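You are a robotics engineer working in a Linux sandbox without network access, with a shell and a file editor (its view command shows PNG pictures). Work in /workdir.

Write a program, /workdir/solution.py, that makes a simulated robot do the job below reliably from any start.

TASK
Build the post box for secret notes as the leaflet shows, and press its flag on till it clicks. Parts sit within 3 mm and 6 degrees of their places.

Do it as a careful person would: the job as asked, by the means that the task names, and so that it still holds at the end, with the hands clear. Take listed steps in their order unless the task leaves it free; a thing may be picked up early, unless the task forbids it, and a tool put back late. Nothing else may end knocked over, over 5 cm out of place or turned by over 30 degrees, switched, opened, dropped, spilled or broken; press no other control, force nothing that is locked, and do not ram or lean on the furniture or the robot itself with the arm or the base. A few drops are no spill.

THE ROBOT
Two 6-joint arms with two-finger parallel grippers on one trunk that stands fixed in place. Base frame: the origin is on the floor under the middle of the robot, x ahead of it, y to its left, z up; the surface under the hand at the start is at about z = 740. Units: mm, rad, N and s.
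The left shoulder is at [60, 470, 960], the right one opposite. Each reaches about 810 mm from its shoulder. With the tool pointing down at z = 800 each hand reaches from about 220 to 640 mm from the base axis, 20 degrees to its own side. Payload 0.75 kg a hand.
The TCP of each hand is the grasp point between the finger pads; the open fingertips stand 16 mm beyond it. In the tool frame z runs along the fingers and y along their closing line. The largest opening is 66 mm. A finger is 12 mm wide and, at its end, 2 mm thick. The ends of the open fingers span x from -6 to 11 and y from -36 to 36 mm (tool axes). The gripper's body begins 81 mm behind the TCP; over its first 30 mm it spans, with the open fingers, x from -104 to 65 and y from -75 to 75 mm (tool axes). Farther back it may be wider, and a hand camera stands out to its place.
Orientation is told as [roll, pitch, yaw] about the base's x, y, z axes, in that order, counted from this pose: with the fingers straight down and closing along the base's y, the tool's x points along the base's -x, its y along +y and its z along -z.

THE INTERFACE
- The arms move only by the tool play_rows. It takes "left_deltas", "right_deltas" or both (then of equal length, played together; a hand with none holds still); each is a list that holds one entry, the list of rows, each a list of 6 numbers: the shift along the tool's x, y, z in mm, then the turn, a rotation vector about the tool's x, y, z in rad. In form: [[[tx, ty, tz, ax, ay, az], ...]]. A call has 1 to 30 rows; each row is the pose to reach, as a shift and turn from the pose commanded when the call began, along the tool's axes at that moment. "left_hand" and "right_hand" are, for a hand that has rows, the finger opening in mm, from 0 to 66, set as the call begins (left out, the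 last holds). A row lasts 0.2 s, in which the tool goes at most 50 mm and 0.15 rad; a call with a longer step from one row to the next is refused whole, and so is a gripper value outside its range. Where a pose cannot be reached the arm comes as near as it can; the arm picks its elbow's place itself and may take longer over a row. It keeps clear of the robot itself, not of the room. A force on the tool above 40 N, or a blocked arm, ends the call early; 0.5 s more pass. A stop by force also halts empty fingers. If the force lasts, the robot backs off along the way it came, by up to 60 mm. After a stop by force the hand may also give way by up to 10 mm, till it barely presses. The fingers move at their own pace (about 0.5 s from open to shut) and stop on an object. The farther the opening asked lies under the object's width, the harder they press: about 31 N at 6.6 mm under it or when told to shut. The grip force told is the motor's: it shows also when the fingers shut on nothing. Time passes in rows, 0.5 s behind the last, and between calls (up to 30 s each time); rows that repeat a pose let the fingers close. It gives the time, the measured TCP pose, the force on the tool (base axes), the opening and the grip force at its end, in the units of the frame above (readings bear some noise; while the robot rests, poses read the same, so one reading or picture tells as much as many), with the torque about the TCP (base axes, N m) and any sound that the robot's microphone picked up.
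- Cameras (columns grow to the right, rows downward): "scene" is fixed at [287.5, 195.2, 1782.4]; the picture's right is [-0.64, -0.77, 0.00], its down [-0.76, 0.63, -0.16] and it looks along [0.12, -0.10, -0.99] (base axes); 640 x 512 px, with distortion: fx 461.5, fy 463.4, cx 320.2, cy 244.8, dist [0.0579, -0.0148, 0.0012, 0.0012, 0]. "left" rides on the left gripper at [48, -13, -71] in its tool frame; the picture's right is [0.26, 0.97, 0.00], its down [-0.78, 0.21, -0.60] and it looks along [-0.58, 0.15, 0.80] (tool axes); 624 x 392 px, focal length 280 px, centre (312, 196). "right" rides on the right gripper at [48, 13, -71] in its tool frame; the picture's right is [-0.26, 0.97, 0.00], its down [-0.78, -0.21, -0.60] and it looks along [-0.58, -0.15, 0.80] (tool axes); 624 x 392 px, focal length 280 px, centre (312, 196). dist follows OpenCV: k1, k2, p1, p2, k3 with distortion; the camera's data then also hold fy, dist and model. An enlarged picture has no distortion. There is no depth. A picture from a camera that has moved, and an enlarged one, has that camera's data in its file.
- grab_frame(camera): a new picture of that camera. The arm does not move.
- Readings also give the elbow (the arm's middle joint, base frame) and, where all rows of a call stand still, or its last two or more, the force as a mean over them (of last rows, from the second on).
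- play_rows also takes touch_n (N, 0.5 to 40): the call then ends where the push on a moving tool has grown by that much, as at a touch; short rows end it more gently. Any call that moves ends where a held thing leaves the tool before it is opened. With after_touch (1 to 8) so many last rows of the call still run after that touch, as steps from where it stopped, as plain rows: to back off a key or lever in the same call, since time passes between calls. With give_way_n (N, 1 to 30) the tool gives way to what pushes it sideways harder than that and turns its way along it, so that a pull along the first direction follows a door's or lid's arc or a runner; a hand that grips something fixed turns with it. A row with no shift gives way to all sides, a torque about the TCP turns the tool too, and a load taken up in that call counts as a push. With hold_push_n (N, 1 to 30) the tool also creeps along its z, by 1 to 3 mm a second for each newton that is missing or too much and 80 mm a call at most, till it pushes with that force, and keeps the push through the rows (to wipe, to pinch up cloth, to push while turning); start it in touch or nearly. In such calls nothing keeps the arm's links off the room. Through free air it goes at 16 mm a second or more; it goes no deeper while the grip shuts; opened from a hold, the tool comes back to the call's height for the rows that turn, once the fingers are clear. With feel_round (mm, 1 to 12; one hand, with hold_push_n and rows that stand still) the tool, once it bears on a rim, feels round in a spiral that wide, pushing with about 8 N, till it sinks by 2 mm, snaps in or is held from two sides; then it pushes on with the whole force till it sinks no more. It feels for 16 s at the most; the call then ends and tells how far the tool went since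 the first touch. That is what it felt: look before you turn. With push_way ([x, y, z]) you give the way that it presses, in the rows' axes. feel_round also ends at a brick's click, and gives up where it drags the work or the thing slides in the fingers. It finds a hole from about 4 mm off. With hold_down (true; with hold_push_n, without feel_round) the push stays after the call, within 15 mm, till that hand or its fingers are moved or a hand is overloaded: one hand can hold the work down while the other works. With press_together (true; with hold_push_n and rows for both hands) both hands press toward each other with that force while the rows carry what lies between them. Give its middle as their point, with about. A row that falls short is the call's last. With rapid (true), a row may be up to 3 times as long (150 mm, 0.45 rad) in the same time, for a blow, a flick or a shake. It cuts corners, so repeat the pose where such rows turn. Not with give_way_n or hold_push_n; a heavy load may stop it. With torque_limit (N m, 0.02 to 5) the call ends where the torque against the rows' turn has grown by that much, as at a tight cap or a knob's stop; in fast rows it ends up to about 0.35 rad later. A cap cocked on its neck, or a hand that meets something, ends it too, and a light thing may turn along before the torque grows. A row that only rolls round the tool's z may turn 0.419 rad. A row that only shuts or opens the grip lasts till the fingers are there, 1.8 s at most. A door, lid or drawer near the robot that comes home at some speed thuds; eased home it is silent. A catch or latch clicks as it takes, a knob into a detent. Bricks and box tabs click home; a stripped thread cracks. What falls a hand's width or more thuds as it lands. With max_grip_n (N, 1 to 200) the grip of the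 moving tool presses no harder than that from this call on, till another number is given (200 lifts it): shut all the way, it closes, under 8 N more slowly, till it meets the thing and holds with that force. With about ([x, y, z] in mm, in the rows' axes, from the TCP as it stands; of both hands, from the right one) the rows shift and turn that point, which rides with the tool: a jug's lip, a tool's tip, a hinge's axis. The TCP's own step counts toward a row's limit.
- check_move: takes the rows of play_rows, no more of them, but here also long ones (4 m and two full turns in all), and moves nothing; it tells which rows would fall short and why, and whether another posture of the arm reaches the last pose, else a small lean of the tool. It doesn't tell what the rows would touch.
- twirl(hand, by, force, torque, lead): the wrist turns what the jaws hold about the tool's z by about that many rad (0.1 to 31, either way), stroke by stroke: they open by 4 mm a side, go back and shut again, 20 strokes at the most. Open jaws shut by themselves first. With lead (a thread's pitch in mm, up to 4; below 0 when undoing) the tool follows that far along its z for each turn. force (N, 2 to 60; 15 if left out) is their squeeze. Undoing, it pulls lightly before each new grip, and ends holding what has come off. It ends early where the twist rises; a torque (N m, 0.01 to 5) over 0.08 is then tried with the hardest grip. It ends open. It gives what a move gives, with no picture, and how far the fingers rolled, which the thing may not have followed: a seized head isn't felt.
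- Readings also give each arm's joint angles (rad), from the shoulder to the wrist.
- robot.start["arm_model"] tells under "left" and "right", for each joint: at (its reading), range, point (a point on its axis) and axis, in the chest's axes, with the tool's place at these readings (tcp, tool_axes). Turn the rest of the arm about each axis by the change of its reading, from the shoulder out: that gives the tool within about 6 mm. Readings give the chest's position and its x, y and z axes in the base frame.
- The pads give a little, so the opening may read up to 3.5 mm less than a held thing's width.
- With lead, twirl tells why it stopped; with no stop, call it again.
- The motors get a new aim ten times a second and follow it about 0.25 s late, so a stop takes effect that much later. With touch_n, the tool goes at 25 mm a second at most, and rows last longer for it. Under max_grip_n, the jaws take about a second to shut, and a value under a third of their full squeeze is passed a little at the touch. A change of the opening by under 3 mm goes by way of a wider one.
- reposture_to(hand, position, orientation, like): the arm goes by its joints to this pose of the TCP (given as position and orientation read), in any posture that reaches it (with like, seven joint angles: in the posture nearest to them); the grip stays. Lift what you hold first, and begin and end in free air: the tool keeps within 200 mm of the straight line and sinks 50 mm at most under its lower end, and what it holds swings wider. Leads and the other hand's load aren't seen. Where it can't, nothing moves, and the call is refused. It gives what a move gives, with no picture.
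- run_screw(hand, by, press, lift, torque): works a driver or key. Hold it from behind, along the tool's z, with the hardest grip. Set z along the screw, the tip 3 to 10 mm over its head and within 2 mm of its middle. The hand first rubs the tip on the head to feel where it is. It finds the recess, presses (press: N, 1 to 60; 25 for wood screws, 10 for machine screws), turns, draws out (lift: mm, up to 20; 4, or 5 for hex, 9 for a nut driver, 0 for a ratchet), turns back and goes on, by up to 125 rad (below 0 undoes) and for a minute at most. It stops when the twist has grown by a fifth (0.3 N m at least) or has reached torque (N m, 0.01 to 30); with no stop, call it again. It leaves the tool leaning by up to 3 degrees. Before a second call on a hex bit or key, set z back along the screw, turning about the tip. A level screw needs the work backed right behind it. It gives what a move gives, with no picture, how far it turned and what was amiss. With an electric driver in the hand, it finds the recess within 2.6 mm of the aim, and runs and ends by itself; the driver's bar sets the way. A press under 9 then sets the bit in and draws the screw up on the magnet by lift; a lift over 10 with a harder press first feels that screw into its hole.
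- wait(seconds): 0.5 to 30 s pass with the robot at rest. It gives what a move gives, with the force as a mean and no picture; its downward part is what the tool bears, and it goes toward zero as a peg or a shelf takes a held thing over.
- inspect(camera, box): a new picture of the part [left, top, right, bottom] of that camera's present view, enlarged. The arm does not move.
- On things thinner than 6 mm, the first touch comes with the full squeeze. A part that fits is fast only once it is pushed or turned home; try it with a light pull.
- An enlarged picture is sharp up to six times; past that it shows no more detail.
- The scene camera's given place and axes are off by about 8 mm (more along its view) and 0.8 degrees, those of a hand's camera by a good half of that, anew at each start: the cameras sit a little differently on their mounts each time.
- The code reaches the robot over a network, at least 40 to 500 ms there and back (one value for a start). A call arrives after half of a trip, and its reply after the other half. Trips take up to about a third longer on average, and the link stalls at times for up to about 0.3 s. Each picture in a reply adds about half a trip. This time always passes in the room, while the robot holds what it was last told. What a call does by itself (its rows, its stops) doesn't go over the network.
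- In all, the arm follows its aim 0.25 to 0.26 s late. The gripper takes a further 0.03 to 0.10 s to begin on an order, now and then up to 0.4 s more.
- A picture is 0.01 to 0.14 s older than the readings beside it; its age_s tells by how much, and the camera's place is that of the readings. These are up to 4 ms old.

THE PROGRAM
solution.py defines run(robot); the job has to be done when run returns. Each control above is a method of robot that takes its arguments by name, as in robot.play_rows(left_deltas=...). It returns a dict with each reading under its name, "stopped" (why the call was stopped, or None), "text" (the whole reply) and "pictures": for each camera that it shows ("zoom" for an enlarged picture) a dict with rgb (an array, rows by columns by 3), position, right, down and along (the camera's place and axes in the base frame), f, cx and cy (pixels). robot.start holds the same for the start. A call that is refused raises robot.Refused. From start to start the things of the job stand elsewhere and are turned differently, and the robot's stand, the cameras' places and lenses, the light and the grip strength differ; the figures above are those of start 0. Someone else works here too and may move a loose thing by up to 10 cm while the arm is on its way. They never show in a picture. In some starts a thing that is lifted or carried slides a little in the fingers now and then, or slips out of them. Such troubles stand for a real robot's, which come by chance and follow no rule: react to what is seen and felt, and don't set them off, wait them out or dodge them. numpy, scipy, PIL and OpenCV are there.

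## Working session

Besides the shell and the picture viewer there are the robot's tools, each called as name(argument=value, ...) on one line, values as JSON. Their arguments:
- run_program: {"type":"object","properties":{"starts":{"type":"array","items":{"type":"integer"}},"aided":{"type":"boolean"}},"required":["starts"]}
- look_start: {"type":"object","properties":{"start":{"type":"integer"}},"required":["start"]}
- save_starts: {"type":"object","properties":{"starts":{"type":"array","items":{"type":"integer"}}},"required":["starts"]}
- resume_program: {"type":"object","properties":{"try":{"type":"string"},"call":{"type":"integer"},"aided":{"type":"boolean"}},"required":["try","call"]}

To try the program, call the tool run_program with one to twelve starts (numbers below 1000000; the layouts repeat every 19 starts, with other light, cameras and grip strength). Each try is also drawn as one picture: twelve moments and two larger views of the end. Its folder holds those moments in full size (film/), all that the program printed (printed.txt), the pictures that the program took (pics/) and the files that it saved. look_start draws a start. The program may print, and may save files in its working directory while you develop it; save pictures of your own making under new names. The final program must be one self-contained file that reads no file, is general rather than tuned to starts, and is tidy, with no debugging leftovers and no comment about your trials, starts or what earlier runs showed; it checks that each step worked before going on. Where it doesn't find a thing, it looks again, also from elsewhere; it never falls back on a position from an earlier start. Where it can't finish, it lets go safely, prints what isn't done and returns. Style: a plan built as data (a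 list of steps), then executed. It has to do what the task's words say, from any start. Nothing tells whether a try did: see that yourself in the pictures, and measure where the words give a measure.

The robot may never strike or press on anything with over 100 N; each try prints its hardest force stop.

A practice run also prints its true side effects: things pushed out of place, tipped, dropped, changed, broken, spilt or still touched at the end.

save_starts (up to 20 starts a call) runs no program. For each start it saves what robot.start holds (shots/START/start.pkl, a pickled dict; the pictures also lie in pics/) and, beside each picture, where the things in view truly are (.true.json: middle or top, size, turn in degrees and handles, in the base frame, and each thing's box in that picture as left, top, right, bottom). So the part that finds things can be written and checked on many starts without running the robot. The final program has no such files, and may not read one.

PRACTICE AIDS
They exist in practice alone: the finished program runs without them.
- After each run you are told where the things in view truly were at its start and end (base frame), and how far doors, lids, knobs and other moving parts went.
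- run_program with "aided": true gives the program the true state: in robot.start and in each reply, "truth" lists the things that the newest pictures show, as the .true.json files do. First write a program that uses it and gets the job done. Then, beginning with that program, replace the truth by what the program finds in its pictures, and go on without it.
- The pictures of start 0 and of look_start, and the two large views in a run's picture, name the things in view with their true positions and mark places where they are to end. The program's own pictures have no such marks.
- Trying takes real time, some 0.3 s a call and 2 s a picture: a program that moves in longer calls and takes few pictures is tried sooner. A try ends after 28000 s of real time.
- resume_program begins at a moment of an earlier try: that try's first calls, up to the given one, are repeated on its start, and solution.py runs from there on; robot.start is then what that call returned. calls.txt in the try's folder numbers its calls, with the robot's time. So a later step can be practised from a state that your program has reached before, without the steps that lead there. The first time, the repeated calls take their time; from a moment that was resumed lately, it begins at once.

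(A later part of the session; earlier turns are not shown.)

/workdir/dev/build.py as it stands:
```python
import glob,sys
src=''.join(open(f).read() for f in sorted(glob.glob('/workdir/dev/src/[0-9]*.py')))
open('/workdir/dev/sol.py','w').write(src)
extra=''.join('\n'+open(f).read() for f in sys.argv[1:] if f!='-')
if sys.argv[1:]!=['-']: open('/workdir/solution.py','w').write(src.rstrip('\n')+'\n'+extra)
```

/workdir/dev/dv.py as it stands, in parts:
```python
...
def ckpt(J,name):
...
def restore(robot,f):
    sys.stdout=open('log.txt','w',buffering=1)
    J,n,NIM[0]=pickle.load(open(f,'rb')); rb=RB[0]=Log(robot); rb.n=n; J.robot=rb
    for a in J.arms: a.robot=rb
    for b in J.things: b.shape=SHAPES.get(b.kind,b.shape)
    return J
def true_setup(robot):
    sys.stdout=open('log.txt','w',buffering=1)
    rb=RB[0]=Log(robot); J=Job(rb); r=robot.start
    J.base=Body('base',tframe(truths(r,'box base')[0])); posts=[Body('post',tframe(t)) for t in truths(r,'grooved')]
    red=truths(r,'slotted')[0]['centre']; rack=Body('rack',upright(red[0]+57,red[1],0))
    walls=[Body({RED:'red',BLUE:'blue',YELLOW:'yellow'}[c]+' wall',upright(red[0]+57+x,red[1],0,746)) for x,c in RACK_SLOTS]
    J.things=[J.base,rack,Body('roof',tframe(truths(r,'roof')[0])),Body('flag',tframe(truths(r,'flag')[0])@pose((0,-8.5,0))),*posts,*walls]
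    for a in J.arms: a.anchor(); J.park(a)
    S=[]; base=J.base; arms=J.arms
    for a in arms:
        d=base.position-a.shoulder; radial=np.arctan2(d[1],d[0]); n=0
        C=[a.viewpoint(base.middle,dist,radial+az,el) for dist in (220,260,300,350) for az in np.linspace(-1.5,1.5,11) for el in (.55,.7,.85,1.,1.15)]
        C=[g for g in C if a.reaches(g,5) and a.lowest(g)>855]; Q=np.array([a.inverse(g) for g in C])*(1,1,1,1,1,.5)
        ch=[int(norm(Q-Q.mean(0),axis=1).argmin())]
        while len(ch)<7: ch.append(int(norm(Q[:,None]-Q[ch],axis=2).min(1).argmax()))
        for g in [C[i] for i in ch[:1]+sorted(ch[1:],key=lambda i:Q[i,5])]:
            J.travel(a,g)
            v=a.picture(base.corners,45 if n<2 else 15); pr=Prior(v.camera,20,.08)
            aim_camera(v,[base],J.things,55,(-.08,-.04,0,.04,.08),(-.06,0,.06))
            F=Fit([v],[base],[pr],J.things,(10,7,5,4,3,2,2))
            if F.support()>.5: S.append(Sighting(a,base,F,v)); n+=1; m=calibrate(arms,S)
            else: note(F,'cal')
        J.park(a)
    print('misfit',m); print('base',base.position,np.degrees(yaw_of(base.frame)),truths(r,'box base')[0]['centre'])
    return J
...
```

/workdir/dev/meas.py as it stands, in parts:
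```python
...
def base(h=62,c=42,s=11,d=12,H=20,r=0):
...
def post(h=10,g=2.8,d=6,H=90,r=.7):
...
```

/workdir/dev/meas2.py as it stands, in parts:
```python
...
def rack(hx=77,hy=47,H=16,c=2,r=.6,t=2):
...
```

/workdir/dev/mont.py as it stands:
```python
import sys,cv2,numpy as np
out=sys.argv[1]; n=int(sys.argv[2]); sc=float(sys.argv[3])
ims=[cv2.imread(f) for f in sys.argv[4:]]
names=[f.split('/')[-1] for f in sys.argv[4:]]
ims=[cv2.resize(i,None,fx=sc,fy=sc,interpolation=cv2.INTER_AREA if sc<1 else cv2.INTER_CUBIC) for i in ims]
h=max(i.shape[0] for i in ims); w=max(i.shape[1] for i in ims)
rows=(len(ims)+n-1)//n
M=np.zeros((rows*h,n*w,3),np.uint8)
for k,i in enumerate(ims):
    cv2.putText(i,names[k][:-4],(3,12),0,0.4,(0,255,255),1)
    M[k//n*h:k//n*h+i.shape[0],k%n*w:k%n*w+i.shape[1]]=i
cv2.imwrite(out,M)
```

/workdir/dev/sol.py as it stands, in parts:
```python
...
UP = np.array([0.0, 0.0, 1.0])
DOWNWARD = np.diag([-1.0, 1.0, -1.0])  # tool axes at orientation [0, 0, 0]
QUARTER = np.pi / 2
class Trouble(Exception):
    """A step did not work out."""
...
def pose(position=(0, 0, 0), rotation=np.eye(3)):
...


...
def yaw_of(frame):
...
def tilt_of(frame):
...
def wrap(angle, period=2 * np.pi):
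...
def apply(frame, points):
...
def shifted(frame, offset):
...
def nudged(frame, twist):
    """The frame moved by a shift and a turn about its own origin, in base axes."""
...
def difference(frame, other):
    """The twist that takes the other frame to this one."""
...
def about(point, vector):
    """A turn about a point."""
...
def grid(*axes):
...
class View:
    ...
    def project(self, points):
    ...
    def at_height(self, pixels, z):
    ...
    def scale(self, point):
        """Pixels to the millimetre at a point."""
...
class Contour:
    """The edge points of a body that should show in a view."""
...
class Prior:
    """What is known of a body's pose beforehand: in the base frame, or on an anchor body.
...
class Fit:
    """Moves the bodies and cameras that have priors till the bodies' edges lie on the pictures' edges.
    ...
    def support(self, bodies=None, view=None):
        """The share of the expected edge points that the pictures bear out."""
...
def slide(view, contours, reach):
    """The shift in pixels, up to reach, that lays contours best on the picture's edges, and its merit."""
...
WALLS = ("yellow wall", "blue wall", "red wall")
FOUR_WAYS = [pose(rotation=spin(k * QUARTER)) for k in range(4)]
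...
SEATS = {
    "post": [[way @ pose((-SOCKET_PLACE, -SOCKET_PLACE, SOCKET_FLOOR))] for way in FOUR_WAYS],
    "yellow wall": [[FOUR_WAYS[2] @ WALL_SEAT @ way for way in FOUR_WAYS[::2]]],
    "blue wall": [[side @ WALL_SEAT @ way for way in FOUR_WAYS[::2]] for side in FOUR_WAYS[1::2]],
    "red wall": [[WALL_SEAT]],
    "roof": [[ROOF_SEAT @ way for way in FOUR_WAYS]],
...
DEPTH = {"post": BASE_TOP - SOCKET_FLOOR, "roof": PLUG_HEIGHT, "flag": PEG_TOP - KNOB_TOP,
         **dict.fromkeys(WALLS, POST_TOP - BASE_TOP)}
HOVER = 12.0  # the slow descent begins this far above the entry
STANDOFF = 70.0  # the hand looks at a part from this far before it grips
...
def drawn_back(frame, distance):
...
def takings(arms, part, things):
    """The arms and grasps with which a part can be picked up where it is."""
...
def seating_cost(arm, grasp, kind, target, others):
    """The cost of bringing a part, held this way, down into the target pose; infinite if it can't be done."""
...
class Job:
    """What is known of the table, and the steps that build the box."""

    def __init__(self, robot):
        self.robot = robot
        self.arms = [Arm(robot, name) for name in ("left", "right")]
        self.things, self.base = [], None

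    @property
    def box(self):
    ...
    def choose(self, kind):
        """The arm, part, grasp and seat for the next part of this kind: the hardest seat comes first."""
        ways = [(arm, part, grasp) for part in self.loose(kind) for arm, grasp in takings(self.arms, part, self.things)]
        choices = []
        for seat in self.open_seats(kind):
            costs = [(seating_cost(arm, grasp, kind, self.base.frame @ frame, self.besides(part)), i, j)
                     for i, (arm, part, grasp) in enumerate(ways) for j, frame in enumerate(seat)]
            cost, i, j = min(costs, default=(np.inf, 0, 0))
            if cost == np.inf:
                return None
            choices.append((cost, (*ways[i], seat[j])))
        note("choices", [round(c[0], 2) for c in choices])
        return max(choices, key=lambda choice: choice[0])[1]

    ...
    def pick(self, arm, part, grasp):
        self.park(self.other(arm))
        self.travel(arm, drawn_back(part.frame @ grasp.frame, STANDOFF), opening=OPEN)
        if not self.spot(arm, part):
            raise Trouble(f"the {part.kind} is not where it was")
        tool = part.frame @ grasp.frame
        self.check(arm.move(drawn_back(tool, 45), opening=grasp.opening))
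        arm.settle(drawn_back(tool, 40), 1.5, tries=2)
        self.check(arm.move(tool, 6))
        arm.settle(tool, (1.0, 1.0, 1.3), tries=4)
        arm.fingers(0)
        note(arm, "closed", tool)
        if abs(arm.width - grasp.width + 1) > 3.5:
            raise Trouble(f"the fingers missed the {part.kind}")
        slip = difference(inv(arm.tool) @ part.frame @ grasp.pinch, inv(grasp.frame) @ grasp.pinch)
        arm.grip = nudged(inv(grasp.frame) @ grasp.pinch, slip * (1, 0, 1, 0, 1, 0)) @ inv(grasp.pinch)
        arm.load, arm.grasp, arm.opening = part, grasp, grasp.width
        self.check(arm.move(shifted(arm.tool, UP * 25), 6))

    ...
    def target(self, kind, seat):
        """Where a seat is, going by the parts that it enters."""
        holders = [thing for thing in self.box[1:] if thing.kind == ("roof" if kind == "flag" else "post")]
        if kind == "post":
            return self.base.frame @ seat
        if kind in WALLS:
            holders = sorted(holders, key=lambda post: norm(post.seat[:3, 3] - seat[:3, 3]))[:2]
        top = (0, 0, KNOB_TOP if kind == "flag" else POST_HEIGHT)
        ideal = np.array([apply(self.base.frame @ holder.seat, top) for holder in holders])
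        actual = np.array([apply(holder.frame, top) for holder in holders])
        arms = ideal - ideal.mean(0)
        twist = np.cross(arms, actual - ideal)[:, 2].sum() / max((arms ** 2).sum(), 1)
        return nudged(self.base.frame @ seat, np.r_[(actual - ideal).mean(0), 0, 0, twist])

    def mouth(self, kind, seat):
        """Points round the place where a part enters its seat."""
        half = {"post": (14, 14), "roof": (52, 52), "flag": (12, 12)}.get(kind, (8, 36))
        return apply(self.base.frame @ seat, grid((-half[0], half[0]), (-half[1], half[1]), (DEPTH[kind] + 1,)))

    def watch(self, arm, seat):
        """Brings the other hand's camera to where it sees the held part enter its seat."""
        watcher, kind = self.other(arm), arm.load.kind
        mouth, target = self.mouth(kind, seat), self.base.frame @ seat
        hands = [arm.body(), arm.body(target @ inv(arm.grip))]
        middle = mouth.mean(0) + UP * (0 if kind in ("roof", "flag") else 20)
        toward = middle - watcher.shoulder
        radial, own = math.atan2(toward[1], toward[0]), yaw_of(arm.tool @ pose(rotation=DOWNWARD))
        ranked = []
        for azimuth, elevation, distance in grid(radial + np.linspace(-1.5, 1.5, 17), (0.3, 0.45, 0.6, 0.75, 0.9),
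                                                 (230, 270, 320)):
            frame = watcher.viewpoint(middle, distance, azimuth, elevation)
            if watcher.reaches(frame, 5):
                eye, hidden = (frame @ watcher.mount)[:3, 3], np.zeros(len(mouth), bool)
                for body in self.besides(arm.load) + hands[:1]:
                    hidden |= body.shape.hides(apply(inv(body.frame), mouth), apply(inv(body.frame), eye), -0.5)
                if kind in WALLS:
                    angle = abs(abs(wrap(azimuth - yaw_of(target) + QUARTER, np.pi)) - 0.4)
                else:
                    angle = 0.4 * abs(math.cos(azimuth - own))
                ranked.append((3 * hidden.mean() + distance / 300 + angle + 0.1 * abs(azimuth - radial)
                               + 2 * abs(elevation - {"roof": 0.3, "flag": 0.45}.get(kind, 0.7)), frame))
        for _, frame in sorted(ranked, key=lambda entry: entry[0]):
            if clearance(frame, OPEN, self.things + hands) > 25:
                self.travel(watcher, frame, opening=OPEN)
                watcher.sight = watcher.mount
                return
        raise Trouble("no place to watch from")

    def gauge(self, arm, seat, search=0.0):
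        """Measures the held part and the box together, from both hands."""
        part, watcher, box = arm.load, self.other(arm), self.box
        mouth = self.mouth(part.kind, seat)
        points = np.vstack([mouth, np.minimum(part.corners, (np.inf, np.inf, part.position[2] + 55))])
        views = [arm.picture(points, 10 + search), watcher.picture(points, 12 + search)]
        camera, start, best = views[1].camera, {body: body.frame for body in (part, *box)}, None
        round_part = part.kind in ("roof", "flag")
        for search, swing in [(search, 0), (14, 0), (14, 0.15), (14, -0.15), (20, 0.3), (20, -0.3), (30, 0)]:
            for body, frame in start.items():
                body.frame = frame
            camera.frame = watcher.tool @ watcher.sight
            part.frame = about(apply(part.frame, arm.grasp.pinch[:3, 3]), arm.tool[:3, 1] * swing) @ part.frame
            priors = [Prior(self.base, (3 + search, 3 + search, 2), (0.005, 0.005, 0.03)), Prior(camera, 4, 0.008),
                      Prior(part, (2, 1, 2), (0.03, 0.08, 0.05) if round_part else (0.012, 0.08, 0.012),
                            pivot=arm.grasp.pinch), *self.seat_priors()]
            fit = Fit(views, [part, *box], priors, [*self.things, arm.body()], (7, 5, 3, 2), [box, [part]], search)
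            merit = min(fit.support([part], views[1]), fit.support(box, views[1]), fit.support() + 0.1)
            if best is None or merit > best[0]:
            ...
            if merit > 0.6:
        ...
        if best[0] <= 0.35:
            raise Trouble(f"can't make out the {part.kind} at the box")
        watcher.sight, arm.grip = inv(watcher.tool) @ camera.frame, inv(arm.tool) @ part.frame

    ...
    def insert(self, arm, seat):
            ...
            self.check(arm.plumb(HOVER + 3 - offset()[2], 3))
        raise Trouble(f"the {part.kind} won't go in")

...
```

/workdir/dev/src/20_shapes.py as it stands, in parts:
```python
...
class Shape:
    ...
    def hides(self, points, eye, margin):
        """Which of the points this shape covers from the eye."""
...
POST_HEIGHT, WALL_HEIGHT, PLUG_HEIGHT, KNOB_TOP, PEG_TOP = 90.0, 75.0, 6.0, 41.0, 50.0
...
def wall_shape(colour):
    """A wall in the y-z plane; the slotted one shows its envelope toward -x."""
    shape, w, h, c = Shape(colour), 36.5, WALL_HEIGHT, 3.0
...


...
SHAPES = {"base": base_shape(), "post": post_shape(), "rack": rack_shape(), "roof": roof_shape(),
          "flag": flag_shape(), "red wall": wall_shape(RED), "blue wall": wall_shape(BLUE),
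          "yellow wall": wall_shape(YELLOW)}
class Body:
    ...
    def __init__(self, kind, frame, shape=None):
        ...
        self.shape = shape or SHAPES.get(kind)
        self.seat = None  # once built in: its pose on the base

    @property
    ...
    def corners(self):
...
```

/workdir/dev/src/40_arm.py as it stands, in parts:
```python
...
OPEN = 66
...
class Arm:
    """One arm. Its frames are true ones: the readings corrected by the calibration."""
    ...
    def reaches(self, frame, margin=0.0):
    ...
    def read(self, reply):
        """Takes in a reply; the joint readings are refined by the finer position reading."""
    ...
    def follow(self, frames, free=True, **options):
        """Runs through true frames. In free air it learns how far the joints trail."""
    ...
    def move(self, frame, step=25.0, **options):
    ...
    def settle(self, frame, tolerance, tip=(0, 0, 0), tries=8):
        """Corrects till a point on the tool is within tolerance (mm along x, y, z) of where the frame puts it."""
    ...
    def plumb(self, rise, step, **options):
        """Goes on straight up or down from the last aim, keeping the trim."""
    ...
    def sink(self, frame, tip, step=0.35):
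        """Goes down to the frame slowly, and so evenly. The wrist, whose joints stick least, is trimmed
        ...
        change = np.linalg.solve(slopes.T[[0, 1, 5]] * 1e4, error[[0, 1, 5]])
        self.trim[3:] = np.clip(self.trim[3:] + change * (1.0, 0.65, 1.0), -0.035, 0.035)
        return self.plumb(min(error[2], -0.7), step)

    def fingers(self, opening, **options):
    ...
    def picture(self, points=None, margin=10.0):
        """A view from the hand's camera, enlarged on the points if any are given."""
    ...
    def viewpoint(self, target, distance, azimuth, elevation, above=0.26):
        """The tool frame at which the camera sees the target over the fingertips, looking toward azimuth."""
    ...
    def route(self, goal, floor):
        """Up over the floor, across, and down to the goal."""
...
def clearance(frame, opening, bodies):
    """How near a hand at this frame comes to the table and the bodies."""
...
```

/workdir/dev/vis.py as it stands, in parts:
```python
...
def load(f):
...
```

```bash
cd /workdir; grep -n -B12 -A6 feel_round runs/014_start6/solution.py | tail -40; tail -30 runs/014_start6/printed.txt | cut -c1-250; ls runs/026_start6/v017.jpg; grep -l "envelope" -r start0 shots/0 2>/dev/null | head -3
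```

```text
1037-    pts=lambda: np.vstack([apply(S.base.frame@seat,grid((-22,22),(-22,22),(14,))),apply(p.frame,grid((-10,10),(-10,10),(0,60)))])
1038-    rel=lambda: deg(difference(inv(S.base.frame@seat)@p.frame,pose((0,0,14))))
1039-    def up():
1040-        a.move(shifted(a.tool,UP*(6-rel()[2])),4); a.follow([hover(5)]); measure(S,a,o,pts()); print(' up',rel())
1041-    up()
1042-    for dx,dy in ((0,0),(.7,0),(0,-1),(1,1)):
1043-        print('=== straight',dx,dy); a.settle(hover(3,dx,dy),(.6,.6,1),a.grip[:3,3],4); print(' start',rel())
1044-        for z in (1,-1,-3,-5,-7):
1045-            a.follow([hover(z,dx,dy)],free=False); print('  ',z,rel(),a.force,tr(rb,'box base',p.middle))
1046-        measure(S,a,o,pts()); print(' end',rel()); up()
1047-    for dx,dy in ((1.5,0),(-1.5,2),(2,-2)):
1048-        print('=== feel',dx,dy); a.settle(hover(2,dx,dy),(.6,.6,1),a.grip[:3,3],4); print(' start',rel())
1049:        rb.verbose=True; a.play([a.command]*3,hold_push_n=8,feel_round=4,push_way=(a.tool[:3,:3].T@-UP).tolist()); rb.verbose=False; print(rb.last['text'])
1050-        print('  ',rel(),a.force,tr(rb,'box base',p.middle)); a.anchor(); print('  anchored',rel(),a.force)
1051-        measure(S,a,o,pts()); print(' end',rel()); up()
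runs/026_start6/v017.jpg
```

View /workdir/runs/026_start6/v017.jpg

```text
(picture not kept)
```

```bash
cd /workdir; python - <<'E'
import cv2,numpy as np,json,glob
ims=[]
for s in (0,3,8,12):
    f=f'shots/{s}/pics/000_right.png'
    im=cv2.imread(f); t=json.load(open(f[:-4]+'.true.json'))
    t=t if isinstance(t,list) else t.get('things',t)
    for x in t:
        if 'slotted' in x['name']:
            l,u,r,b=[int(v) for v in x['box']]; c=((l+r)//2,(u+b)//2)
            ims.append(cv2.resize(cv2.getRectSubPix(im,(120,120),c),None,fx=3,fy=3,interpolation=cv2.INTER_CUBIC))
cv2.imwrite('dev/a.png',np.hstack(ims))
E
```

```text
(no output)
```

View /workdir/dev/a.png

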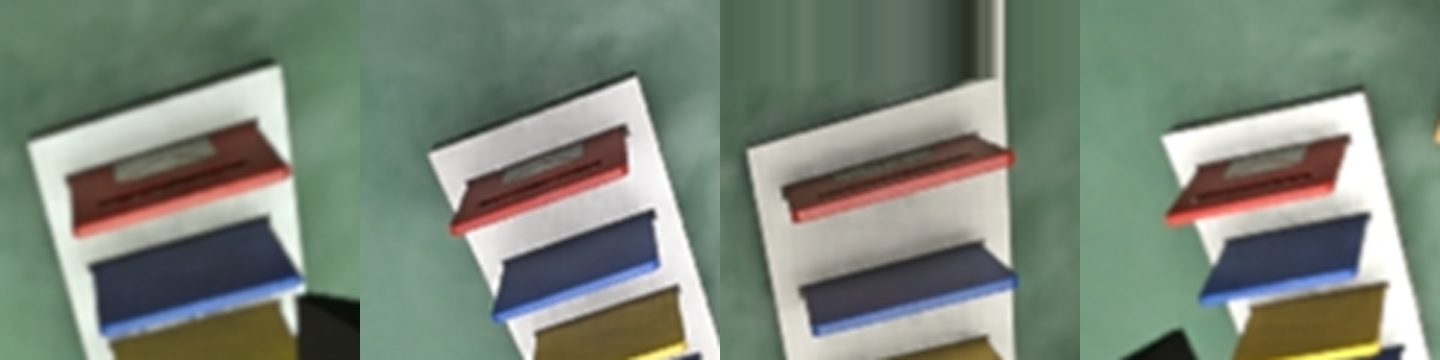

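```bash
cd /workdir/dev; python - <<'E'
import re
p='src/20_shapes.py'; s=open(p).read()
s=s.replace('''        self.seat = None  # once built in: its pose on the base
''','''        self.holder, self.seat = None, None  # the base or rack that it sits in, and its pose on that
''')
s=s.replace('"""A wall in the y-z plane; the slotted one shows its envelope toward -x."""','"""A wall in the y-z plane."""')
open(p,'w').write(s)
p='src/40_arm.py'; s=open(p).read()
s=s.replace("change * (1.0, 0.65, 1.0)","change * (0.7, 0.5, 0.7)")
open(p,'w').write(s)
p='dv.py'; s=open(p).read()
s=s.replace("    J.things=[J.base","    for w in walls: w.holder,w.seat=rack,inv(rack.frame)@w.frame\n    J.things=[J.base")
s=s.replace("    for b in J.things: b.shape=SHAPES.get(b.kind,b.shape)\n","""    for b in J.things:
        b.shape=SHAPES.get(b.kind,b.shape)
        if not hasattr(b,'holder'):
            b.holder=J.base if b.seat is not None else None
            if b.kind in WALLS and b.seat is None: b.holder=J.things[1]; b.seat=inv(b.holder.frame)@b.frame
""")
open(p,'w').write(s)
E
cat > src/60_job.py <<'E'

# ---------------------------------------------------------------- the job

def note(*words):
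    pass


def seat_priors(parts):
    """The play that parts have in their holders."""
    play = {"post": ((0.25, 0.25, 0.15), (0.008, 0.008, 0.012)), "rack": ((0.4, 0.8, 0.2), (0.003, 0.02, 0.005))}
    return [Prior(part, *play.get(part.kind, play.get(part.holder.kind, ((0.8, 0.8, 0.4), 0.01))),
                  part.holder, part.seat) for part in parts]


class Job:
    """What is known of the table, and the steps that build the box."""

    def __init__(self, robot):
        self.robot = robot
        self.arms = [Arm(robot, name) for name in ("left", "right")]
        self.things, self.base = [], None

    def group(self, body):
        """The base or rack that a body belongs to, or the body itself, followed by all that sits in it."""
        root = body.holder or body
        return [root] + [thing for thing in self.things if thing.holder is root]

    @property
    def box(self):
        return self.group(self.base)

    def loose(self, kind):
        return [thing for thing in self.things if thing.kind == kind and thing.holder is not self.base]

    def besides(self, *bodies):
        return [thing for thing in self.things if thing not in bodies]

    def other(self, arm):
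        return self.arms[arm is self.arms[0]]

    def put(self, body, frame):
        """Notes that a body, with all that sits in it, is now at this frame."""
        change = frame @ inv(body.frame)
        for member in self.group(body):
            member.frame = change @ member.frame

    # getting about

    def travel(self, arm, goal, **options):
        floor = max(thing.corners[:, 2].max() for thing in self.besides(arm.load)) + 22
        self.check(arm.follow(arm.route(goal, floor), **options))

    def park(self, arm):
        rest = pose((300, 470 * arm.side, 1000), DOWNWARD)
        if norm(arm.tool[:3, 3] - rest[:3, 3]) > 40:
            self.travel(arm, rest)

    @staticmethod
    def check(stopped):
        if stopped:
            raise Trouble(stopped)

    # choosing

    def open_seats(self, kind):
        filled = [thing.seat[:3, 3] for thing in self.box[1:]]
        return [seat for seat in SEATS[kind] if all(norm(seat[0][:3, 3] - place) > 5 for place in filled)]

    def choose(self, kind):
        """The arm, part, grasp and seat for the next part of this kind: the hardest seat comes first."""
        ways = [(arm, part, grasp) for part in self.loose(kind) for arm, grasp in takings(self.arms, part, self.things)]
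        choices = []
        for seat in self.open_seats(kind):
            costs = [(seating_cost(arm, grasp, kind, self.base.frame @ frame, self.besides(part)), i, j)
                     for i, (arm, part, grasp) in enumerate(ways) for j, frame in enumerate(seat)]
            cost, i, j = min(costs, default=(np.inf, 0, 0))
            if cost == np.inf:
                return None
            choices.append((cost, (*ways[i], seat[j])))
        note("choices", [round(float(c[0]), 2) for c in choices])
        return max(choices, key=lambda choice: choice[0])[1]

    # picking up

    def spot(self, arm, part):
        """Looks at a part from the hand and corrects its pose; tells whether it is there."""
        group = self.group(part)
        root = group[0]
        view = arm.picture(np.vstack([body.corners for body in group]), 20)
        shift, _ = slide(view, [Contour(view, body, self.things) for body in group], 18 * view.scale(part.middle))
        moved = view.at_height(view.project(part.middle) + shift, part.middle[2])
        self.put(root, shifted(root.frame, moved - part.middle))
        priors = [Prior(root, (10, 10, 1), (0.004, 0.004, 0.15)), *seat_priors(group[1:])]
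        fit = Fit([view], group, priors, self.things, (8, 6, 4, 3, 2))
        note(fit, "spot", round(fit.support([part]), 2), part.position)
        return min(fit.support(), fit.support([part])) > 0.45

    def pick(self, arm, part, grasp):
        self.park(self.other(arm))
        self.travel(arm, drawn_back(part.frame @ grasp.frame, STANDOFF), opening=OPEN)
        if not self.spot(arm, part):
            raise Trouble(f"the {part.kind} is not where it was")
        tool = part.frame @ grasp.frame
        self.check(arm.move(drawn_back(tool, 45), opening=grasp.opening))
        arm.settle(drawn_back(tool, 40), 1.5, tries=2)
        self.check(arm.move(tool, 4))
        note(arm, "down", tool)
        arm.settle(tool, (1.0, 1.0, 1.3), tries=4)
        arm.fingers(0)
        note(arm, "closed", tool)
        if abs(arm.width - grasp.width + 1) > 3.5:
            raise Trouble(f"the fingers missed the {part.kind}")
        slip = difference(inv(arm.tool) @ part.frame @ grasp.pinch, inv(grasp.frame) @ grasp.pinch)
        arm.grip = nudged(inv(grasp.frame) @ grasp.pinch, slip * (1, 0, 1, 0, 1, 0)) @ inv(grasp.pinch)
        arm.load, arm.grasp, arm.opening, part.holder = part, grasp, grasp.width, None
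        self.check(arm.move(shifted(arm.tool, UP * 25), 6))

    # putting in

    def target(self, kind, seat):
        """Where a seat is, going by the parts that it enters."""
        holders = [thing for thing in self.box[1:] if thing.kind == ("roof" if kind == "flag" else "post")]
        if kind == "post":
            return self.base.frame @ seat
        if kind in WALLS:
            holders = sorted(holders, key=lambda post: norm(post.seat[:3, 3] - seat[:3, 3]))[:2]
        top = (0, 0, KNOB_TOP if kind == "flag" else POST_HEIGHT)
        ideal = np.array([apply(self.base.frame @ holder.seat, top) for holder in holders])
        actual = np.array([apply(holder.frame, top) for holder in holders])
        arms = ideal - ideal.mean(0)
        twist = np.cross(arms, actual - ideal)[:, 2].sum() / max((arms ** 2).sum(), 1)
        return nudged(self.base.frame @ seat, np.r_[(actual - ideal).mean(0), 0, 0, twist])

    def mouth(self, kind, seat):
        """Points round the place where a part enters its seat."""
        half = {"post": (14, 14), "roof": (52, 52), "flag": (12, 12)}.get(kind, (8, 36))
        return apply(self.base.frame @ seat, grid((-half[0], half[0]), (-half[1], half[1]), (DEPTH[kind] + 1,)))

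    def watch(self, arm, seat):
        """Brings the other hand's camera to where it sees the held part enter its seat."""
        watcher, kind = self.other(arm), arm.load.kind
        mouth, target = self.mouth(kind, seat), self.base.frame @ seat
        hands = [arm.body(), arm.body(target @ inv(arm.grip))]
        middle = mouth.mean(0) + UP * (0 if kind in ("roof", "flag") else 20)
        toward = middle - watcher.shoulder
        radial, own = math.atan2(toward[1], toward[0]), yaw_of(arm.tool @ pose(rotation=DOWNWARD))
        ranked = []
        for azimuth, elevation, distance in grid(radial + np.linspace(-1.5, 1.5, 17), (0.3, 0.45, 0.6, 0.75, 0.9),
                                                 (230, 270, 320)):
            frame = watcher.viewpoint(middle, distance, azimuth, elevation)
            if watcher.reaches(frame, 5):
                eye, hidden = (frame @ watcher.mount)[:3, 3], np.zeros(len(mouth), bool)
                for body in self.besides(arm.load) + hands[:1]:
                    hidden |= body.shape.hides(apply(inv(body.frame), mouth), apply(inv(body.frame), eye), -0.5)
                if kind in WALLS:
                    angle = abs(abs(wrap(azimuth - yaw_of(target) + QUARTER, np.pi)) - 0.4)
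                else:
                    angle = 0.4 * abs(math.cos(azimuth - own))
                ranked.append((3 * hidden.mean() + distance / 300 + angle + 0.1 * abs(azimuth - radial)
                               + 2 * abs(elevation - {"roof": 0.3, "flag": 0.45}.get(kind, 0.7)), frame))
        for _, frame in sorted(ranked, key=lambda entry: entry[0]):
            if clearance(frame, OPEN, self.things + hands) > 25:
                self.travel(watcher, frame, opening=OPEN)
                watcher.sight = watcher.mount
                return
        raise Trouble("no place to watch from")

    def gauge(self, arm, seat, search=0.0):
        """Measures the held part and the box together, from both hands."""
        part, watcher, box = arm.load, self.other(arm), self.box
        mouth = self.mouth(part.kind, seat)
        points = np.vstack([mouth, np.minimum(part.corners, (np.inf, np.inf, mouth[0, 2] + 60))])
        views = [arm.picture(points, 10 + search), watcher.picture(points, 12 + search)]
        camera, start, best = views[1].camera, {body: body.frame for body in (part, *box)}, None
        round_part = part.kind in ("roof", "flag")
        for search, swing in [(search, 0), (14, 0), (14, 0.15), (14, -0.15), (20, 0.3), (20, -0.3), (30, 0)]:
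            for body, frame in start.items():
                body.frame = frame
            camera.frame = watcher.tool @ watcher.sight
            part.frame = about(apply(part.frame, arm.grasp.pinch[:3, 3]), arm.tool[:3, 1] * swing) @ part.frame
            priors = [Prior(self.base, (3 + search, 3 + search, 2), (0.005, 0.005, 0.03)), Prior(camera, 4, 0.008),
                      Prior(part, (2, 1, 2), (0.03, 0.08, 0.05) if round_part else (0.012, 0.08, 0.012),
                            pivot=arm.grasp.pinch), *seat_priors(box[1:])]
            fit = Fit(views, [part, *box], priors, self.things, (7, 5, 3, 2), [box, [part]], search)
            merit = min(fit.support([part], views[1]), fit.support(box, views[1]), fit.support() + 0.1)
            if best is None or merit > best[0]:
                best = merit, fit, {body: body.frame for body in (camera, *start)}
            if merit > 0.6:
                break
        for body, frame in (best[2] if best[0] > 0.35 else start).items():
            body.frame = frame
        note(best[1], "gauge", part, box, swing, search)
        if best[0] <= 0.35:
            raise Trouble(f"can't make out the {part.kind} at the box")
        watcher.sight, arm.grip = inv(watcher.tool) @ camera.frame, inv(arm.tool) @ part.frame

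    def offset(self, part, seat):
        """How far a part is from its seat, in the seat's axes."""
        return difference(inv(self.target(part.kind, seat)) @ part.frame, np.eye(4))

    def over(self, arm, seat, height):
        """The tool frame that holds the part this high over its seat."""
        return self.target(arm.load.kind, seat) @ pose((0, 0, height)) @ inv(arm.grip)

    def lower(self, arm, seat, push):
        """Lowers the held part toward its seat till it is there or resists with so many newtons."""
        part, idle = arm.load, min(arm.force[2], 2.0)
        for _ in range(20):
            height = self.offset(part, seat)[2]
            if height < -2 or arm.force[2] - idle > push:
                return
            running = 8 < height < DEPTH[part.kind] - 6
            goal = height - (min(height - 6, 20) if running else 4)
            self.check(arm.sink(self.over(arm, seat, goal), arm.grip[:3, 3], 1.2 if running else 0.4))
            note(arm, "lower", self.offset(part, seat))

    def insert(self, arm, seat):
        part, depth = arm.load, DEPTH[arm.load.kind]
        self.travel(arm, self.over(arm, seat, depth + HOVER + 8))
        self.watch(arm, seat)
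        self.gauge(arm, seat, 10)
        for attempt in range(15):
            if attempt == 0 or np.abs(arm.trim).max() > 0.02 or tilt_of(part.frame) > 0.04:
                self.check(arm.move(self.over(arm, seat, depth + HOVER + 8), 6))
                arm.settle(self.over(arm, seat, depth + HOVER + 8), 2.0, arm.grip[:3, 3], 2)
                self.check(arm.plumb(-6, 1.0))
            for height in (10, 7, 4):
                self.check(arm.sink(self.over(arm, seat, depth + height), arm.grip[:3, 3]))
            self.gauge(arm, seat)
            note(arm, "ready", self.offset(part, seat))
            self.check(arm.sink(self.over(arm, seat, depth + 1.5), arm.grip[:3, 3]))
            note(arm, "last", self.offset(part, seat))
            for push in (4, 8, 14):
                self.lower(arm, seat, push)
                self.gauge(arm, seat)
                height = self.offset(part, seat)[2]
                note(arm, "pressed", self.offset(part, seat))
                if height < 1.2:
                    return
                if height > depth - 2:
                    break
            self.check(arm.plumb(depth + HOVER + 6 - height, 2))
        raise Trouble(f"the {part.kind} won't go in")

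    def let_go(self, arm):
        arm.load = None
        arm.fingers(arm.grasp.opening)
        self.check(arm.move(drawn_back(arm.tool, 50), 8))

    def build_in(self, kind):
        choice = self.choose(kind)
        if choice is None:
            raise Trouble("no way")
        arm, part, grasp, seat = choice
        note("build", arm.name, kind, part.position, seat[:3, 3], grasp.pinch[:3, 3], np.degrees(np.arccos(-grasp.frame[2, 2])).round())
        self.pick(arm, part, grasp)
        self.insert(arm, seat)
        part.holder, part.seat = self.base, seat
        self.let_go(arm)
E
cat > ex8.py <<'E'
KINDS=['post']*4+['yellow wall','blue wall','blue wall','red wall','roof','flag']
def front(J):
    k=int(round(wrap(-yaw_of(J.base.frame))/QUARTER))%4
    J.base.frame=J.base.frame@FOUR_WAYS[k]
    for b in J.box[1:]: b.seat=inv(FOUR_WAYS[k])@b.seat
def run(robot):
    J=restore(robot,'/workdir/runs/026_start9/ck_cal.pkl'); front(J)
    try:
        for i,kind in enumerate(KINDS):
            J.build_in(kind); ckpt(J,str(i))
    except Exception: traceback.print_exc(file=sys.stdout)
E
cd ..; python dev/build.py dev/dbg.py dev/dv.py dev/ex8.py
```

```text
(no output)
```

resume_program(try="026_start9", call=38, aided=true)

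```text
start 9: the program ran to its end; ended at 417 s after 162 calls; force stops 0; side effects: none; picture: runs/028_start9/film.png
truly, at the start (base frame, mm): post box base middle [348.0, -10.0, 750.0], turned 180.0 degrees; grooved post middle [302.0, 152.0, 785.0], turned -96.0 degrees; grooved post middle [267.0, 200.0, 785.0], turned 17.0 degrees; grooved post middle [489.0, 133.0, 785.0], turned -82.0 degrees; grooved post middle [343.0, 204.0, 785.0], turned -158.0 degrees; slotted wall middle [328.0, -155.0, 783.0], turned -90.0 degrees; plywood wall middle [404.0, -155.0, 783.0], turned -90.0 degrees; plywood wall middle [366.0, -155.0, 783.0], turned -90.0 degrees; plywood wall middle [442.0, -155.0, 783.0], turned -90.0 degrees; post box roof middle [477.0, 316.0, 765.0], turned -168.0 degrees; flag middle [507.0, 15.0, 769.0], turned -121.0 degrees; stick-on wax seal middle [412.0, 455.0, 787.0], turned -90.0 degrees; seal holder middle [443.0, 455.0, 762.0], turned -90.0 degrees; note bundle middle [395.0, -395.0, 748.0], turned -6.0 degrees; leaflet middle [704.0, -15.0, 873.0], turned -98.0 degrees; creased sheet right corner middle [342.0, 563.0, 751.0], turned to -16.0 degrees (shut -180.0, open 0.0)
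truly, at the end (base frame, mm): post box base middle [349.0, -9.0, 750.0], turned 180.0 degrees; grooved post middle [391.0, -51.0, 791.0], turned 89.0 degrees; grooved post middle [307.0, -51.0, 791.0], turned 0.0 degrees; grooved post middle [391.0, 33.0, 791.0], turned 180.0 degrees; grooved post middle [307.0, 33.0, 791.0], turned -90.0 degrees; slotted wall middle [328.0, -155.0, 783.0], turned -90.0 degrees; plywood wall middle [404.0, -155.0, 783.0], turned -90.0 degrees; plywood wall middle [366.0, -155.0, 783.0], turned -90.0 degrees; plywood wall middle [442.0, -155.0, 783.0], turned -90.0 degrees; post box roof middle [477.0, 316.0, 765.0], turned -168.0 degrees; flag middle [507.0, 15.0, 769.0], turned -121.0 degrees; leaflet middle [704.0, -15.0, 873.0], turned -98.0 degrees; stick-on wax seal middle [412.0, 455.0, 787.0], turned -90.0 degrees
truly, parts that move: creased sheet right corner turns from -180 (shut) to 0 (open) degrees: -16 at the start, -16 to -16 on the way, -16 at the end; creased sheet front flap turns from 180 (shut) to 0 (open) degrees: 17.9 at the start, 17.9 to 17.9 on the way, 17.9 at the end; pink mailer left inner wall turns from 90 (shut) to 0 (open) degrees: 0 at the start, 0 to 0 on the way, 0 at the end; pink mailer left wall top turns from 90 (shut) to 0 (open) degrees: 0 at the start, 0 to 0 on the way, 0 at the end; pink mailer left front ear turns from 90 (shut) to 0 (open) degrees: -0 at the start, -0 to -0 on the way, -0 at the end; pink mailer left outer wall turns from 90 (shut) to 0 (open) degrees: -0 at the start, -0 to -0 on the way, -0 at the end
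```

```bash
cd /workdir; cut -c1-150 runs/028_start9/log.txt | sed 's/  */ /g'
```

```text
 38 0 choices [0.28, 0.96, 0.06, 0.02]
 38 0 build left post [302. 152. 740.] [ 42. -42. 6.] [ 0. 0. 62.] 19.0
 40 97 v001 spot 0.84 0.84 [309.96 154.83 739.74]
 43 103 l down [ 0.6 0.22 -0.88 -0.03 -0.05 0.26] F [ 0.1 -0.4 0.8] w 36.2 trim [0. 0. 0.]
 44 104 l closed [ 0.7 0.37 -1.36 -0.08 -0.07 0.41] F [ 0.6 -1.9 5. ] w 19.2 trim [0. 0. 0.]
 call 49 play_rows right hand out of reach, approached as far as the arm can: row 1 (row 1: the arm would meet the robot's body; short by 7.0 mm and
 51 123 v002 gauge part [0.83, 0.68] box [0.79, 0.87] (0, 10) base [356.77 -8.33 741.62] -0.47
 58 133 v003 gauge part [0.82, 0.63] box [0.09, 0.76] (0, 0.0) base [357.17 -7.31 741.65] -0.53
 58 133 l ready [ 1.6 1.44 14.84 0.47 -0.36 0.36] F [-2. 2.7 -0.2] w 19.2 trim [-2. -9. 3.]
 59 135 l last [-2.02 -1.02 15.64 -0.04 0.52 0.36] F [ 1.1 -1.4 -0.1] w 19.2 trim [ -3. -13. 9.]
 60 138 l lower [-1.23 -0.05 13.76 -0.04 0.4 -0.24] F [ 0.4 -1.9 1.7] w 19.2 trim [-1. -8. 12.]
 61 140 l lower [ 0.23 0.19 10.43 0.1 0.1 -0. ] F [-2.4 2.1 2.4] w 19.2 trim [ 2. -6. 7.]
 62 143 l lower [ 0.1 0.21 4.85 0.16 0.06 -0.08] F [-1.4 1.6 1.4] w 19.2 trim [ 2. -7. 7.]
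 63 146 l lower [-0.24 0.38 2.54 0.13 0.08 -0.03] F [-1.4 0.6 2.5] w 19.2 trim [ 2. -8. 6.]
 64 149 l lower [-0.13 0.38 -1.78 0.18 0.07 -0.04] F [-1.2 0.6 1.9] w 19.2 trim [ 4. -8. 6.]
 65 151 l lower [-0.44 0.3 -2.79 0.2 0.15 -0.06] F [-2.4 3.1 6.1] w 19.2 trim [ 5. -8. 5.]
 67 151 v004 gauge part [0.7, 0.54] box [0.37, 0.72] (0, 30) base [358.7 -6.12 741.9 ] -1.45
 67 151 l pressed [-0.02 1.31 -3.25 0.49 -0.51 1.09] F [-2.4 3.1 6.1] w 19.2 trim [ 5. -8. 5.]
CHECKPOINT 0 call 69
 69 157 choices [0.28, 0.07, 0.02]
 69 157 build left post [267. 200. 740.] [-42. -42. 6.] [ 0. 0. 62.] 19.0
 72 168 v005 spot 0.82 0.82 [276.19 201.82 739.83]
 75 173 l down [ 1.17 -0.49 0.54 0.01 -0.07 0.21] F [-2.1 2.2 2.5] w 36.1 trim [0. 0. 0.]
 77 176 l closed [-0.69 0.02 -0.63 -0.27 -0.09 -0.3 ] F [ 1.4 -1.6 1.1] w 19.1 trim [0. 0. 0.]
 call 81 play_rows right hand out of reach, approached as far as the arm can: row 4 (row 4: the arm would meet the robot's body; short by 5.0 mm and
 83 190 v006 gauge part [0.81, 0.75] box [0.82, 0.84] (0, 10) base [358.2 -7.59 743.62] -0.27
 92 202 v007 gauge part [0.88, 0.84] box [0.42, 0.8] (0, 0.0) base [358.36 -8.26 745.28] -0.64
 92 202 l ready [-0.34 1.54 15.35 -0.08 -0.1 0.72] F [-0.3 2.7 0.9] w 19.1 trim [-3. -8. -3.]
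 93 204 l last [ 0.25 -1.72 15.79 -0.8 -0.32 0.25] F [ 0.6 -1.4 1. ] w 19.1 trim [ -6. -10. 9.]
 94 207 l lower [ 0.1 -1.6 13.11 -0.89 -0.3 0.38] F [-0.1 0.8 2. ] w 19.1 trim [-3. -7. 10.]
 95 210 l lower [ 0.49 0.34 8.28 -0.47 -0.46 0.1 ] F [-0.4 0.1 1.8] w 19.1 trim [-0. -5. 13.]
 96 212 l lower [ 0.76 -0.24 7.29 -0.62 -0.47 0.23] F [-0.5 1.7 4.1] w 19.1 trim [-2. -5. 15.]
 97 215 l lower [ 0.34 -2.32 7.24 -1.15 -0.33 -0.19] F [-1.7 4. 7.3] w 19.1 trim [-4. -3. 18.]
 99 215 v008 gauge part [0.86, 0.7] box [0.51, 0.8] (0, 0.0) base [358.96 -8.28 744.93] -0.81
 99 215 l pressed [ 0.02 -1.2 8.29 -0.14 -0.42 -0.03] F [-1.7 4. 7.3] w 19.1 trim [-4. -3. 18.]
 100 219 l lower [ 0.82 -2.38 8.07 -0.34 -0.69 0.01] F [-2.8 5.5 10.8] w 19.1 trim [-1. -1. 16.]
 102 219 v009 gauge part [0.88, 0.78] box [0.55, 0.79] (0, 0.0) base [359.3 -8.57 743.49] -0.88
 102 219 l pressed [ 0.01 -1.48 9.6 0.17 -0.24 0.04] F [-2.8 5.5 10.8] w 19.1 trim [-1. -1. 16.]
 103 222 l lower [ 0.68 -4.04 9.68 -0.33 -0.51 0.16] F [-0.1 0.5 13.4] w 19.1 trim [ 2. 1. 14.]
 104 225 l lower [ 1.18 -5.25 9.45 -0.56 -0.69 0.2 ] F [-2.8 3. 15.4] w 19.1 trim [10. 8. 10.]
 105 228 l lower [ 1.55 -4.57 9.07 -0.2 -0.98 -0.18] F [-1.2 0.8 17.2] w 19.1 trim [19. 17. 5.]
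 107 228 v010 gauge part [0.85, 0.62] box [0.47, 0.83] (0, 0.0) base [358.93 -8.05 744.18] -0.6
 107 228 l pressed [ 1.48 -3.49 7.95 0.44 -0.91 -0.5 ] F [-1.2 0.8 17.2] w 19.1 trim [19. 17. 5.]
 115 243 v011 gauge part [0.79, 0.56] box [0.85, 0.8] (0, 30) base [356.84 -6.97 740.58] -0.21
 115 243 l ready [ 2.68 -2.31 17.1 -1.93 -0. -0.7 ] F [-0.2 -0.1 1.4] w 19.1 trim [-4. -9. 6.]
 116 246 l last [ 1.46 -2.09 15.04 -1.97 0.31 -0.56] F [ 0.6 -1.8 1.1] w 19.1 trim [-5. -3. -5.]
 117 249 l lower [ 1.45 -0.69 11.42 -1.69 0.4 -0.12] F [ 0.6 -0.9 2.3] w 19.1 trim [ -3. 2. -15.]
 118 252 l lower [ 0.48 -1.5 8.22 -1.94 0.71 0.26] F [ 0. -0.4 0.9] w 19.1 trim [ -5. 4. -17.]
 119 255 l lower [-0.87 1.17 1.12 -1.51 0.89 0.17] F [-1.9 3.4 2.3] w 19.1 trim [ -3. 7. -15.]
 120 258 l lower [-0.57 1.16 -1.3 -1.42 0.89 0.11] F [-1.5 2.3 2.3] w 19.1 trim [ -4. 5. -12.]
 121 260 l lower [-0.83 0.98 -6.7 -1.32 0.97 0.14] F [-1.2 1.7 2.1] w 19.1 trim [-5. 2. -9.]
 123 260 v012 gauge part [0.62, 0.67] box [0.82, 0.82] (0, 0.0) base [356.82 -6.56 740.72] -0.65
 123 260 l pressed [-0.17 -0.58 -6.52 -1.94 0.67 0.32] F [-1.2 1.7 2.1] w 19.1 trim [-5. 2. -9.]
CHECKPOINT 1 call 125
 125 265 choices [0.06, 0.02]
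 125 265 build left post [489. 133. 740.] [42. 42. 6.] [ 0. 0. 62.] 10.0
 128 276 v013 spot 0.77 0.77 [497.6 135.14 740.27]
 131 282 l down [-1.82 1.24 -2.83 0.24 0.52 0.14] F [-4. 2.8 1.1] w 36.2 trim [0. 0. 0.]
 136 287 l closed [ 0.64 0.03 1.27 0.17 0.05 -0.16] F [-2.2 2.7 -0.5] w 19.3 trim [0. 0. 0.]
 call 140 play_rows right hand out of reach, approached as far as the arm can: row 7 (row 7: the arm would meet the robot's body; short by 7.0 mm an
 142 303 v014 gauge part [0.72, 0.69] box [0.7, 0.73] (0, 10) base [358.45 -7.78 741.66] -0.31
 150 316 v015 gauge part [0.75, 0.63] box [0.14, 0.79] (0, 0.0) base [357.18 -6.46 746.15] -0.38
 150 316 l ready [-1.63 0.79 12.42 0.72 0.22 0.25] F [-1.1 1.5 0. ] w 19.3 trim [-3. -4. -5.]
 151 319 l last [-0.62 -1.12 10.18 0.25 -0. 0.14] F [-1.7 1.9 -0.2] w 19.3 trim [-5. -1. -2.]
 152 322 l lower [-0.97 1.95 9.56 1.04 0.07 0.11] F [ 0.5 -1.7 1. ] w 19.3 trim [-9. -1. 2.]
 153 324 l lower [ 0.77 -0.66 3.21 0.46 -0.24 -0.15] F [-3.4 1.6 1.8] w 19.3 trim [-7. 3. 1.]
 154 327 l lower [ 0.45 -0.19 -0.09 0.48 -0.21 -0.12] F [-1.7 1.2 0.1] w 19.3 trim [-6. 1. -0.]
 155 330 l lower [ 0.53 -0.19 -4.49 0.47 -0.31 0.01] F [-1.4 2. 0.4] w 19.3 trim [-6. -0. -2.]
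 157 330 v016 gauge part [0.51, 0.57] box [0.45, 0.79] (0, 30) base [355.89 -5.61 744.61] -0.1
 157 330 l pressed [-0.54 0.47 -2.87 0.37 -0.25 0.15] F [-1.4 2. 0.4] w 19.3 trim [-6. -0. -2.]
CHECKPOINT 2 call 159
 159 337 choices [0.02]
 159 337 build left post [343. 204. 740.] [-42. 42. 6.] [ 0. 0. 62.] 10.0
 163 350 v017 spot 0.79 0.79 [352.09 206.38 740.59]
 166 355 l down [ 0.1 0.04 0.46 0.08 -0.18 0.15] F [0.5 0.5 0.3] w 35.9 trim [0. 0. 0.]
 167 356 l closed [-0.5 -0.42 0.16 -0.01 -0.1 -0.09] F [ 1.5 -0.4 2.1] w 19.1 trim [0. 0. 0.]
 173 373 v018 gauge part [0.56, 0.63] box [0.68, 0.84] (0, 14) base [356.44 -4.39 740.59] -0.24
 182 388 v019 gauge part [0.71, 0.72] box [0.69, 0.85] (0, 14) base [357.28 -6.12 740.73] -0.19
 182 388 l ready [-1.69 -0.55 15.68 0.17 3.01 -0.53] F [-1.2 0.5 10.7] w 19.1 trim [ 4. -8. 1.]
 183 390 l last [-0.64 -0.8 15.5 0.28 2.88 -0.6 ] F [-1.2 0.3 10.5] w 19.1 trim [ 3. -11. -4.]
 185 390 v020 gauge part [0.68, 0.79] box [0.71, 0.9] (0, 0.0) base [356.92 -6.32 740.48] -0.12
 185 390 l pressed [-1.67 -0.17 14.85 0.37 3.45 -0.53] F [-1.2 0.3 10.5] w 19.1 trim [ 3. -11. -4.]
 193 402 v021 gauge part [0.65, 0.82] box [0.77, 0.87] (0, 0.0) base [357.02 -6.17 740.09] -0.22
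 193 402 l ready [ 0.58 0.07 18.19 0.02 -0.46 -0.25] F [ 1.2 -1.2 0.4] w 19.1 trim [ -9. -10. 15.]
 194 405 l last [-1.18 0.45 14.99 0.01 -0.1 -0.06] F [-0.5 2.1 -0.6] w 19.1 trim [ -8. -10. 11.]
 195 408 l lower [ 0.9 0.23 13.32 0.03 -0.57 0.13] F [-1.4 0.1 4.2] w 19.1 trim [-11. -11. 13.]
 197 408 v022 gauge part [0.75, 0.82] box [0.71, 0.87] (0, 0.0) base [357.24 -6.55 740.09] -0.14
 197 408 l pressed [ 0.66 0.37 12.57 -0.01 -0.62 0. ] F [-1.4 0.1 4.2] w 19.1 trim [-11. -11. 13.]
 call 199 play_rows STOPPED stopped in row 23 (left hand): the held thing left the tool; the commanded pose is now the measured one
Traceback (most recent call last):
 File "solution.py", line 1381, in run
 J.build_in(kind); ckpt(J,str(i))
 ~~~~~~~~~~^^^^^^
 File "solution.py", line 1270, in build_in
 self.insert(arm, seat)
 ~~~~~~~~~~~^^^^^^^^^^^
 File "solution.py", line 1241, in insert
 self.check(arm.sink(self.over(arm, seat, depth + height), arm.grip[:3, 3]))
 ~~~~~~~~~~^^^^^^^^^^^^^^^^^^^^^^^^^^^^^^^^^^^^^^^^^^^^^^^^^^^^^^^^^^^^^^^^^
 File "solution.py", line 1074, in check
 raise Trouble(stopped)
solmod.Trouble: stopped in row 23 (left hand): the held thing left the tool; the commanded pose is now the measured one
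```

```bash
cd /workdir/runs/028_start9; python ../../dev/mont.py ../../dev/a.png 1 1 v003.jpg v004.jpg v012.jpg v015.jpg
```

```text
(no output)
```

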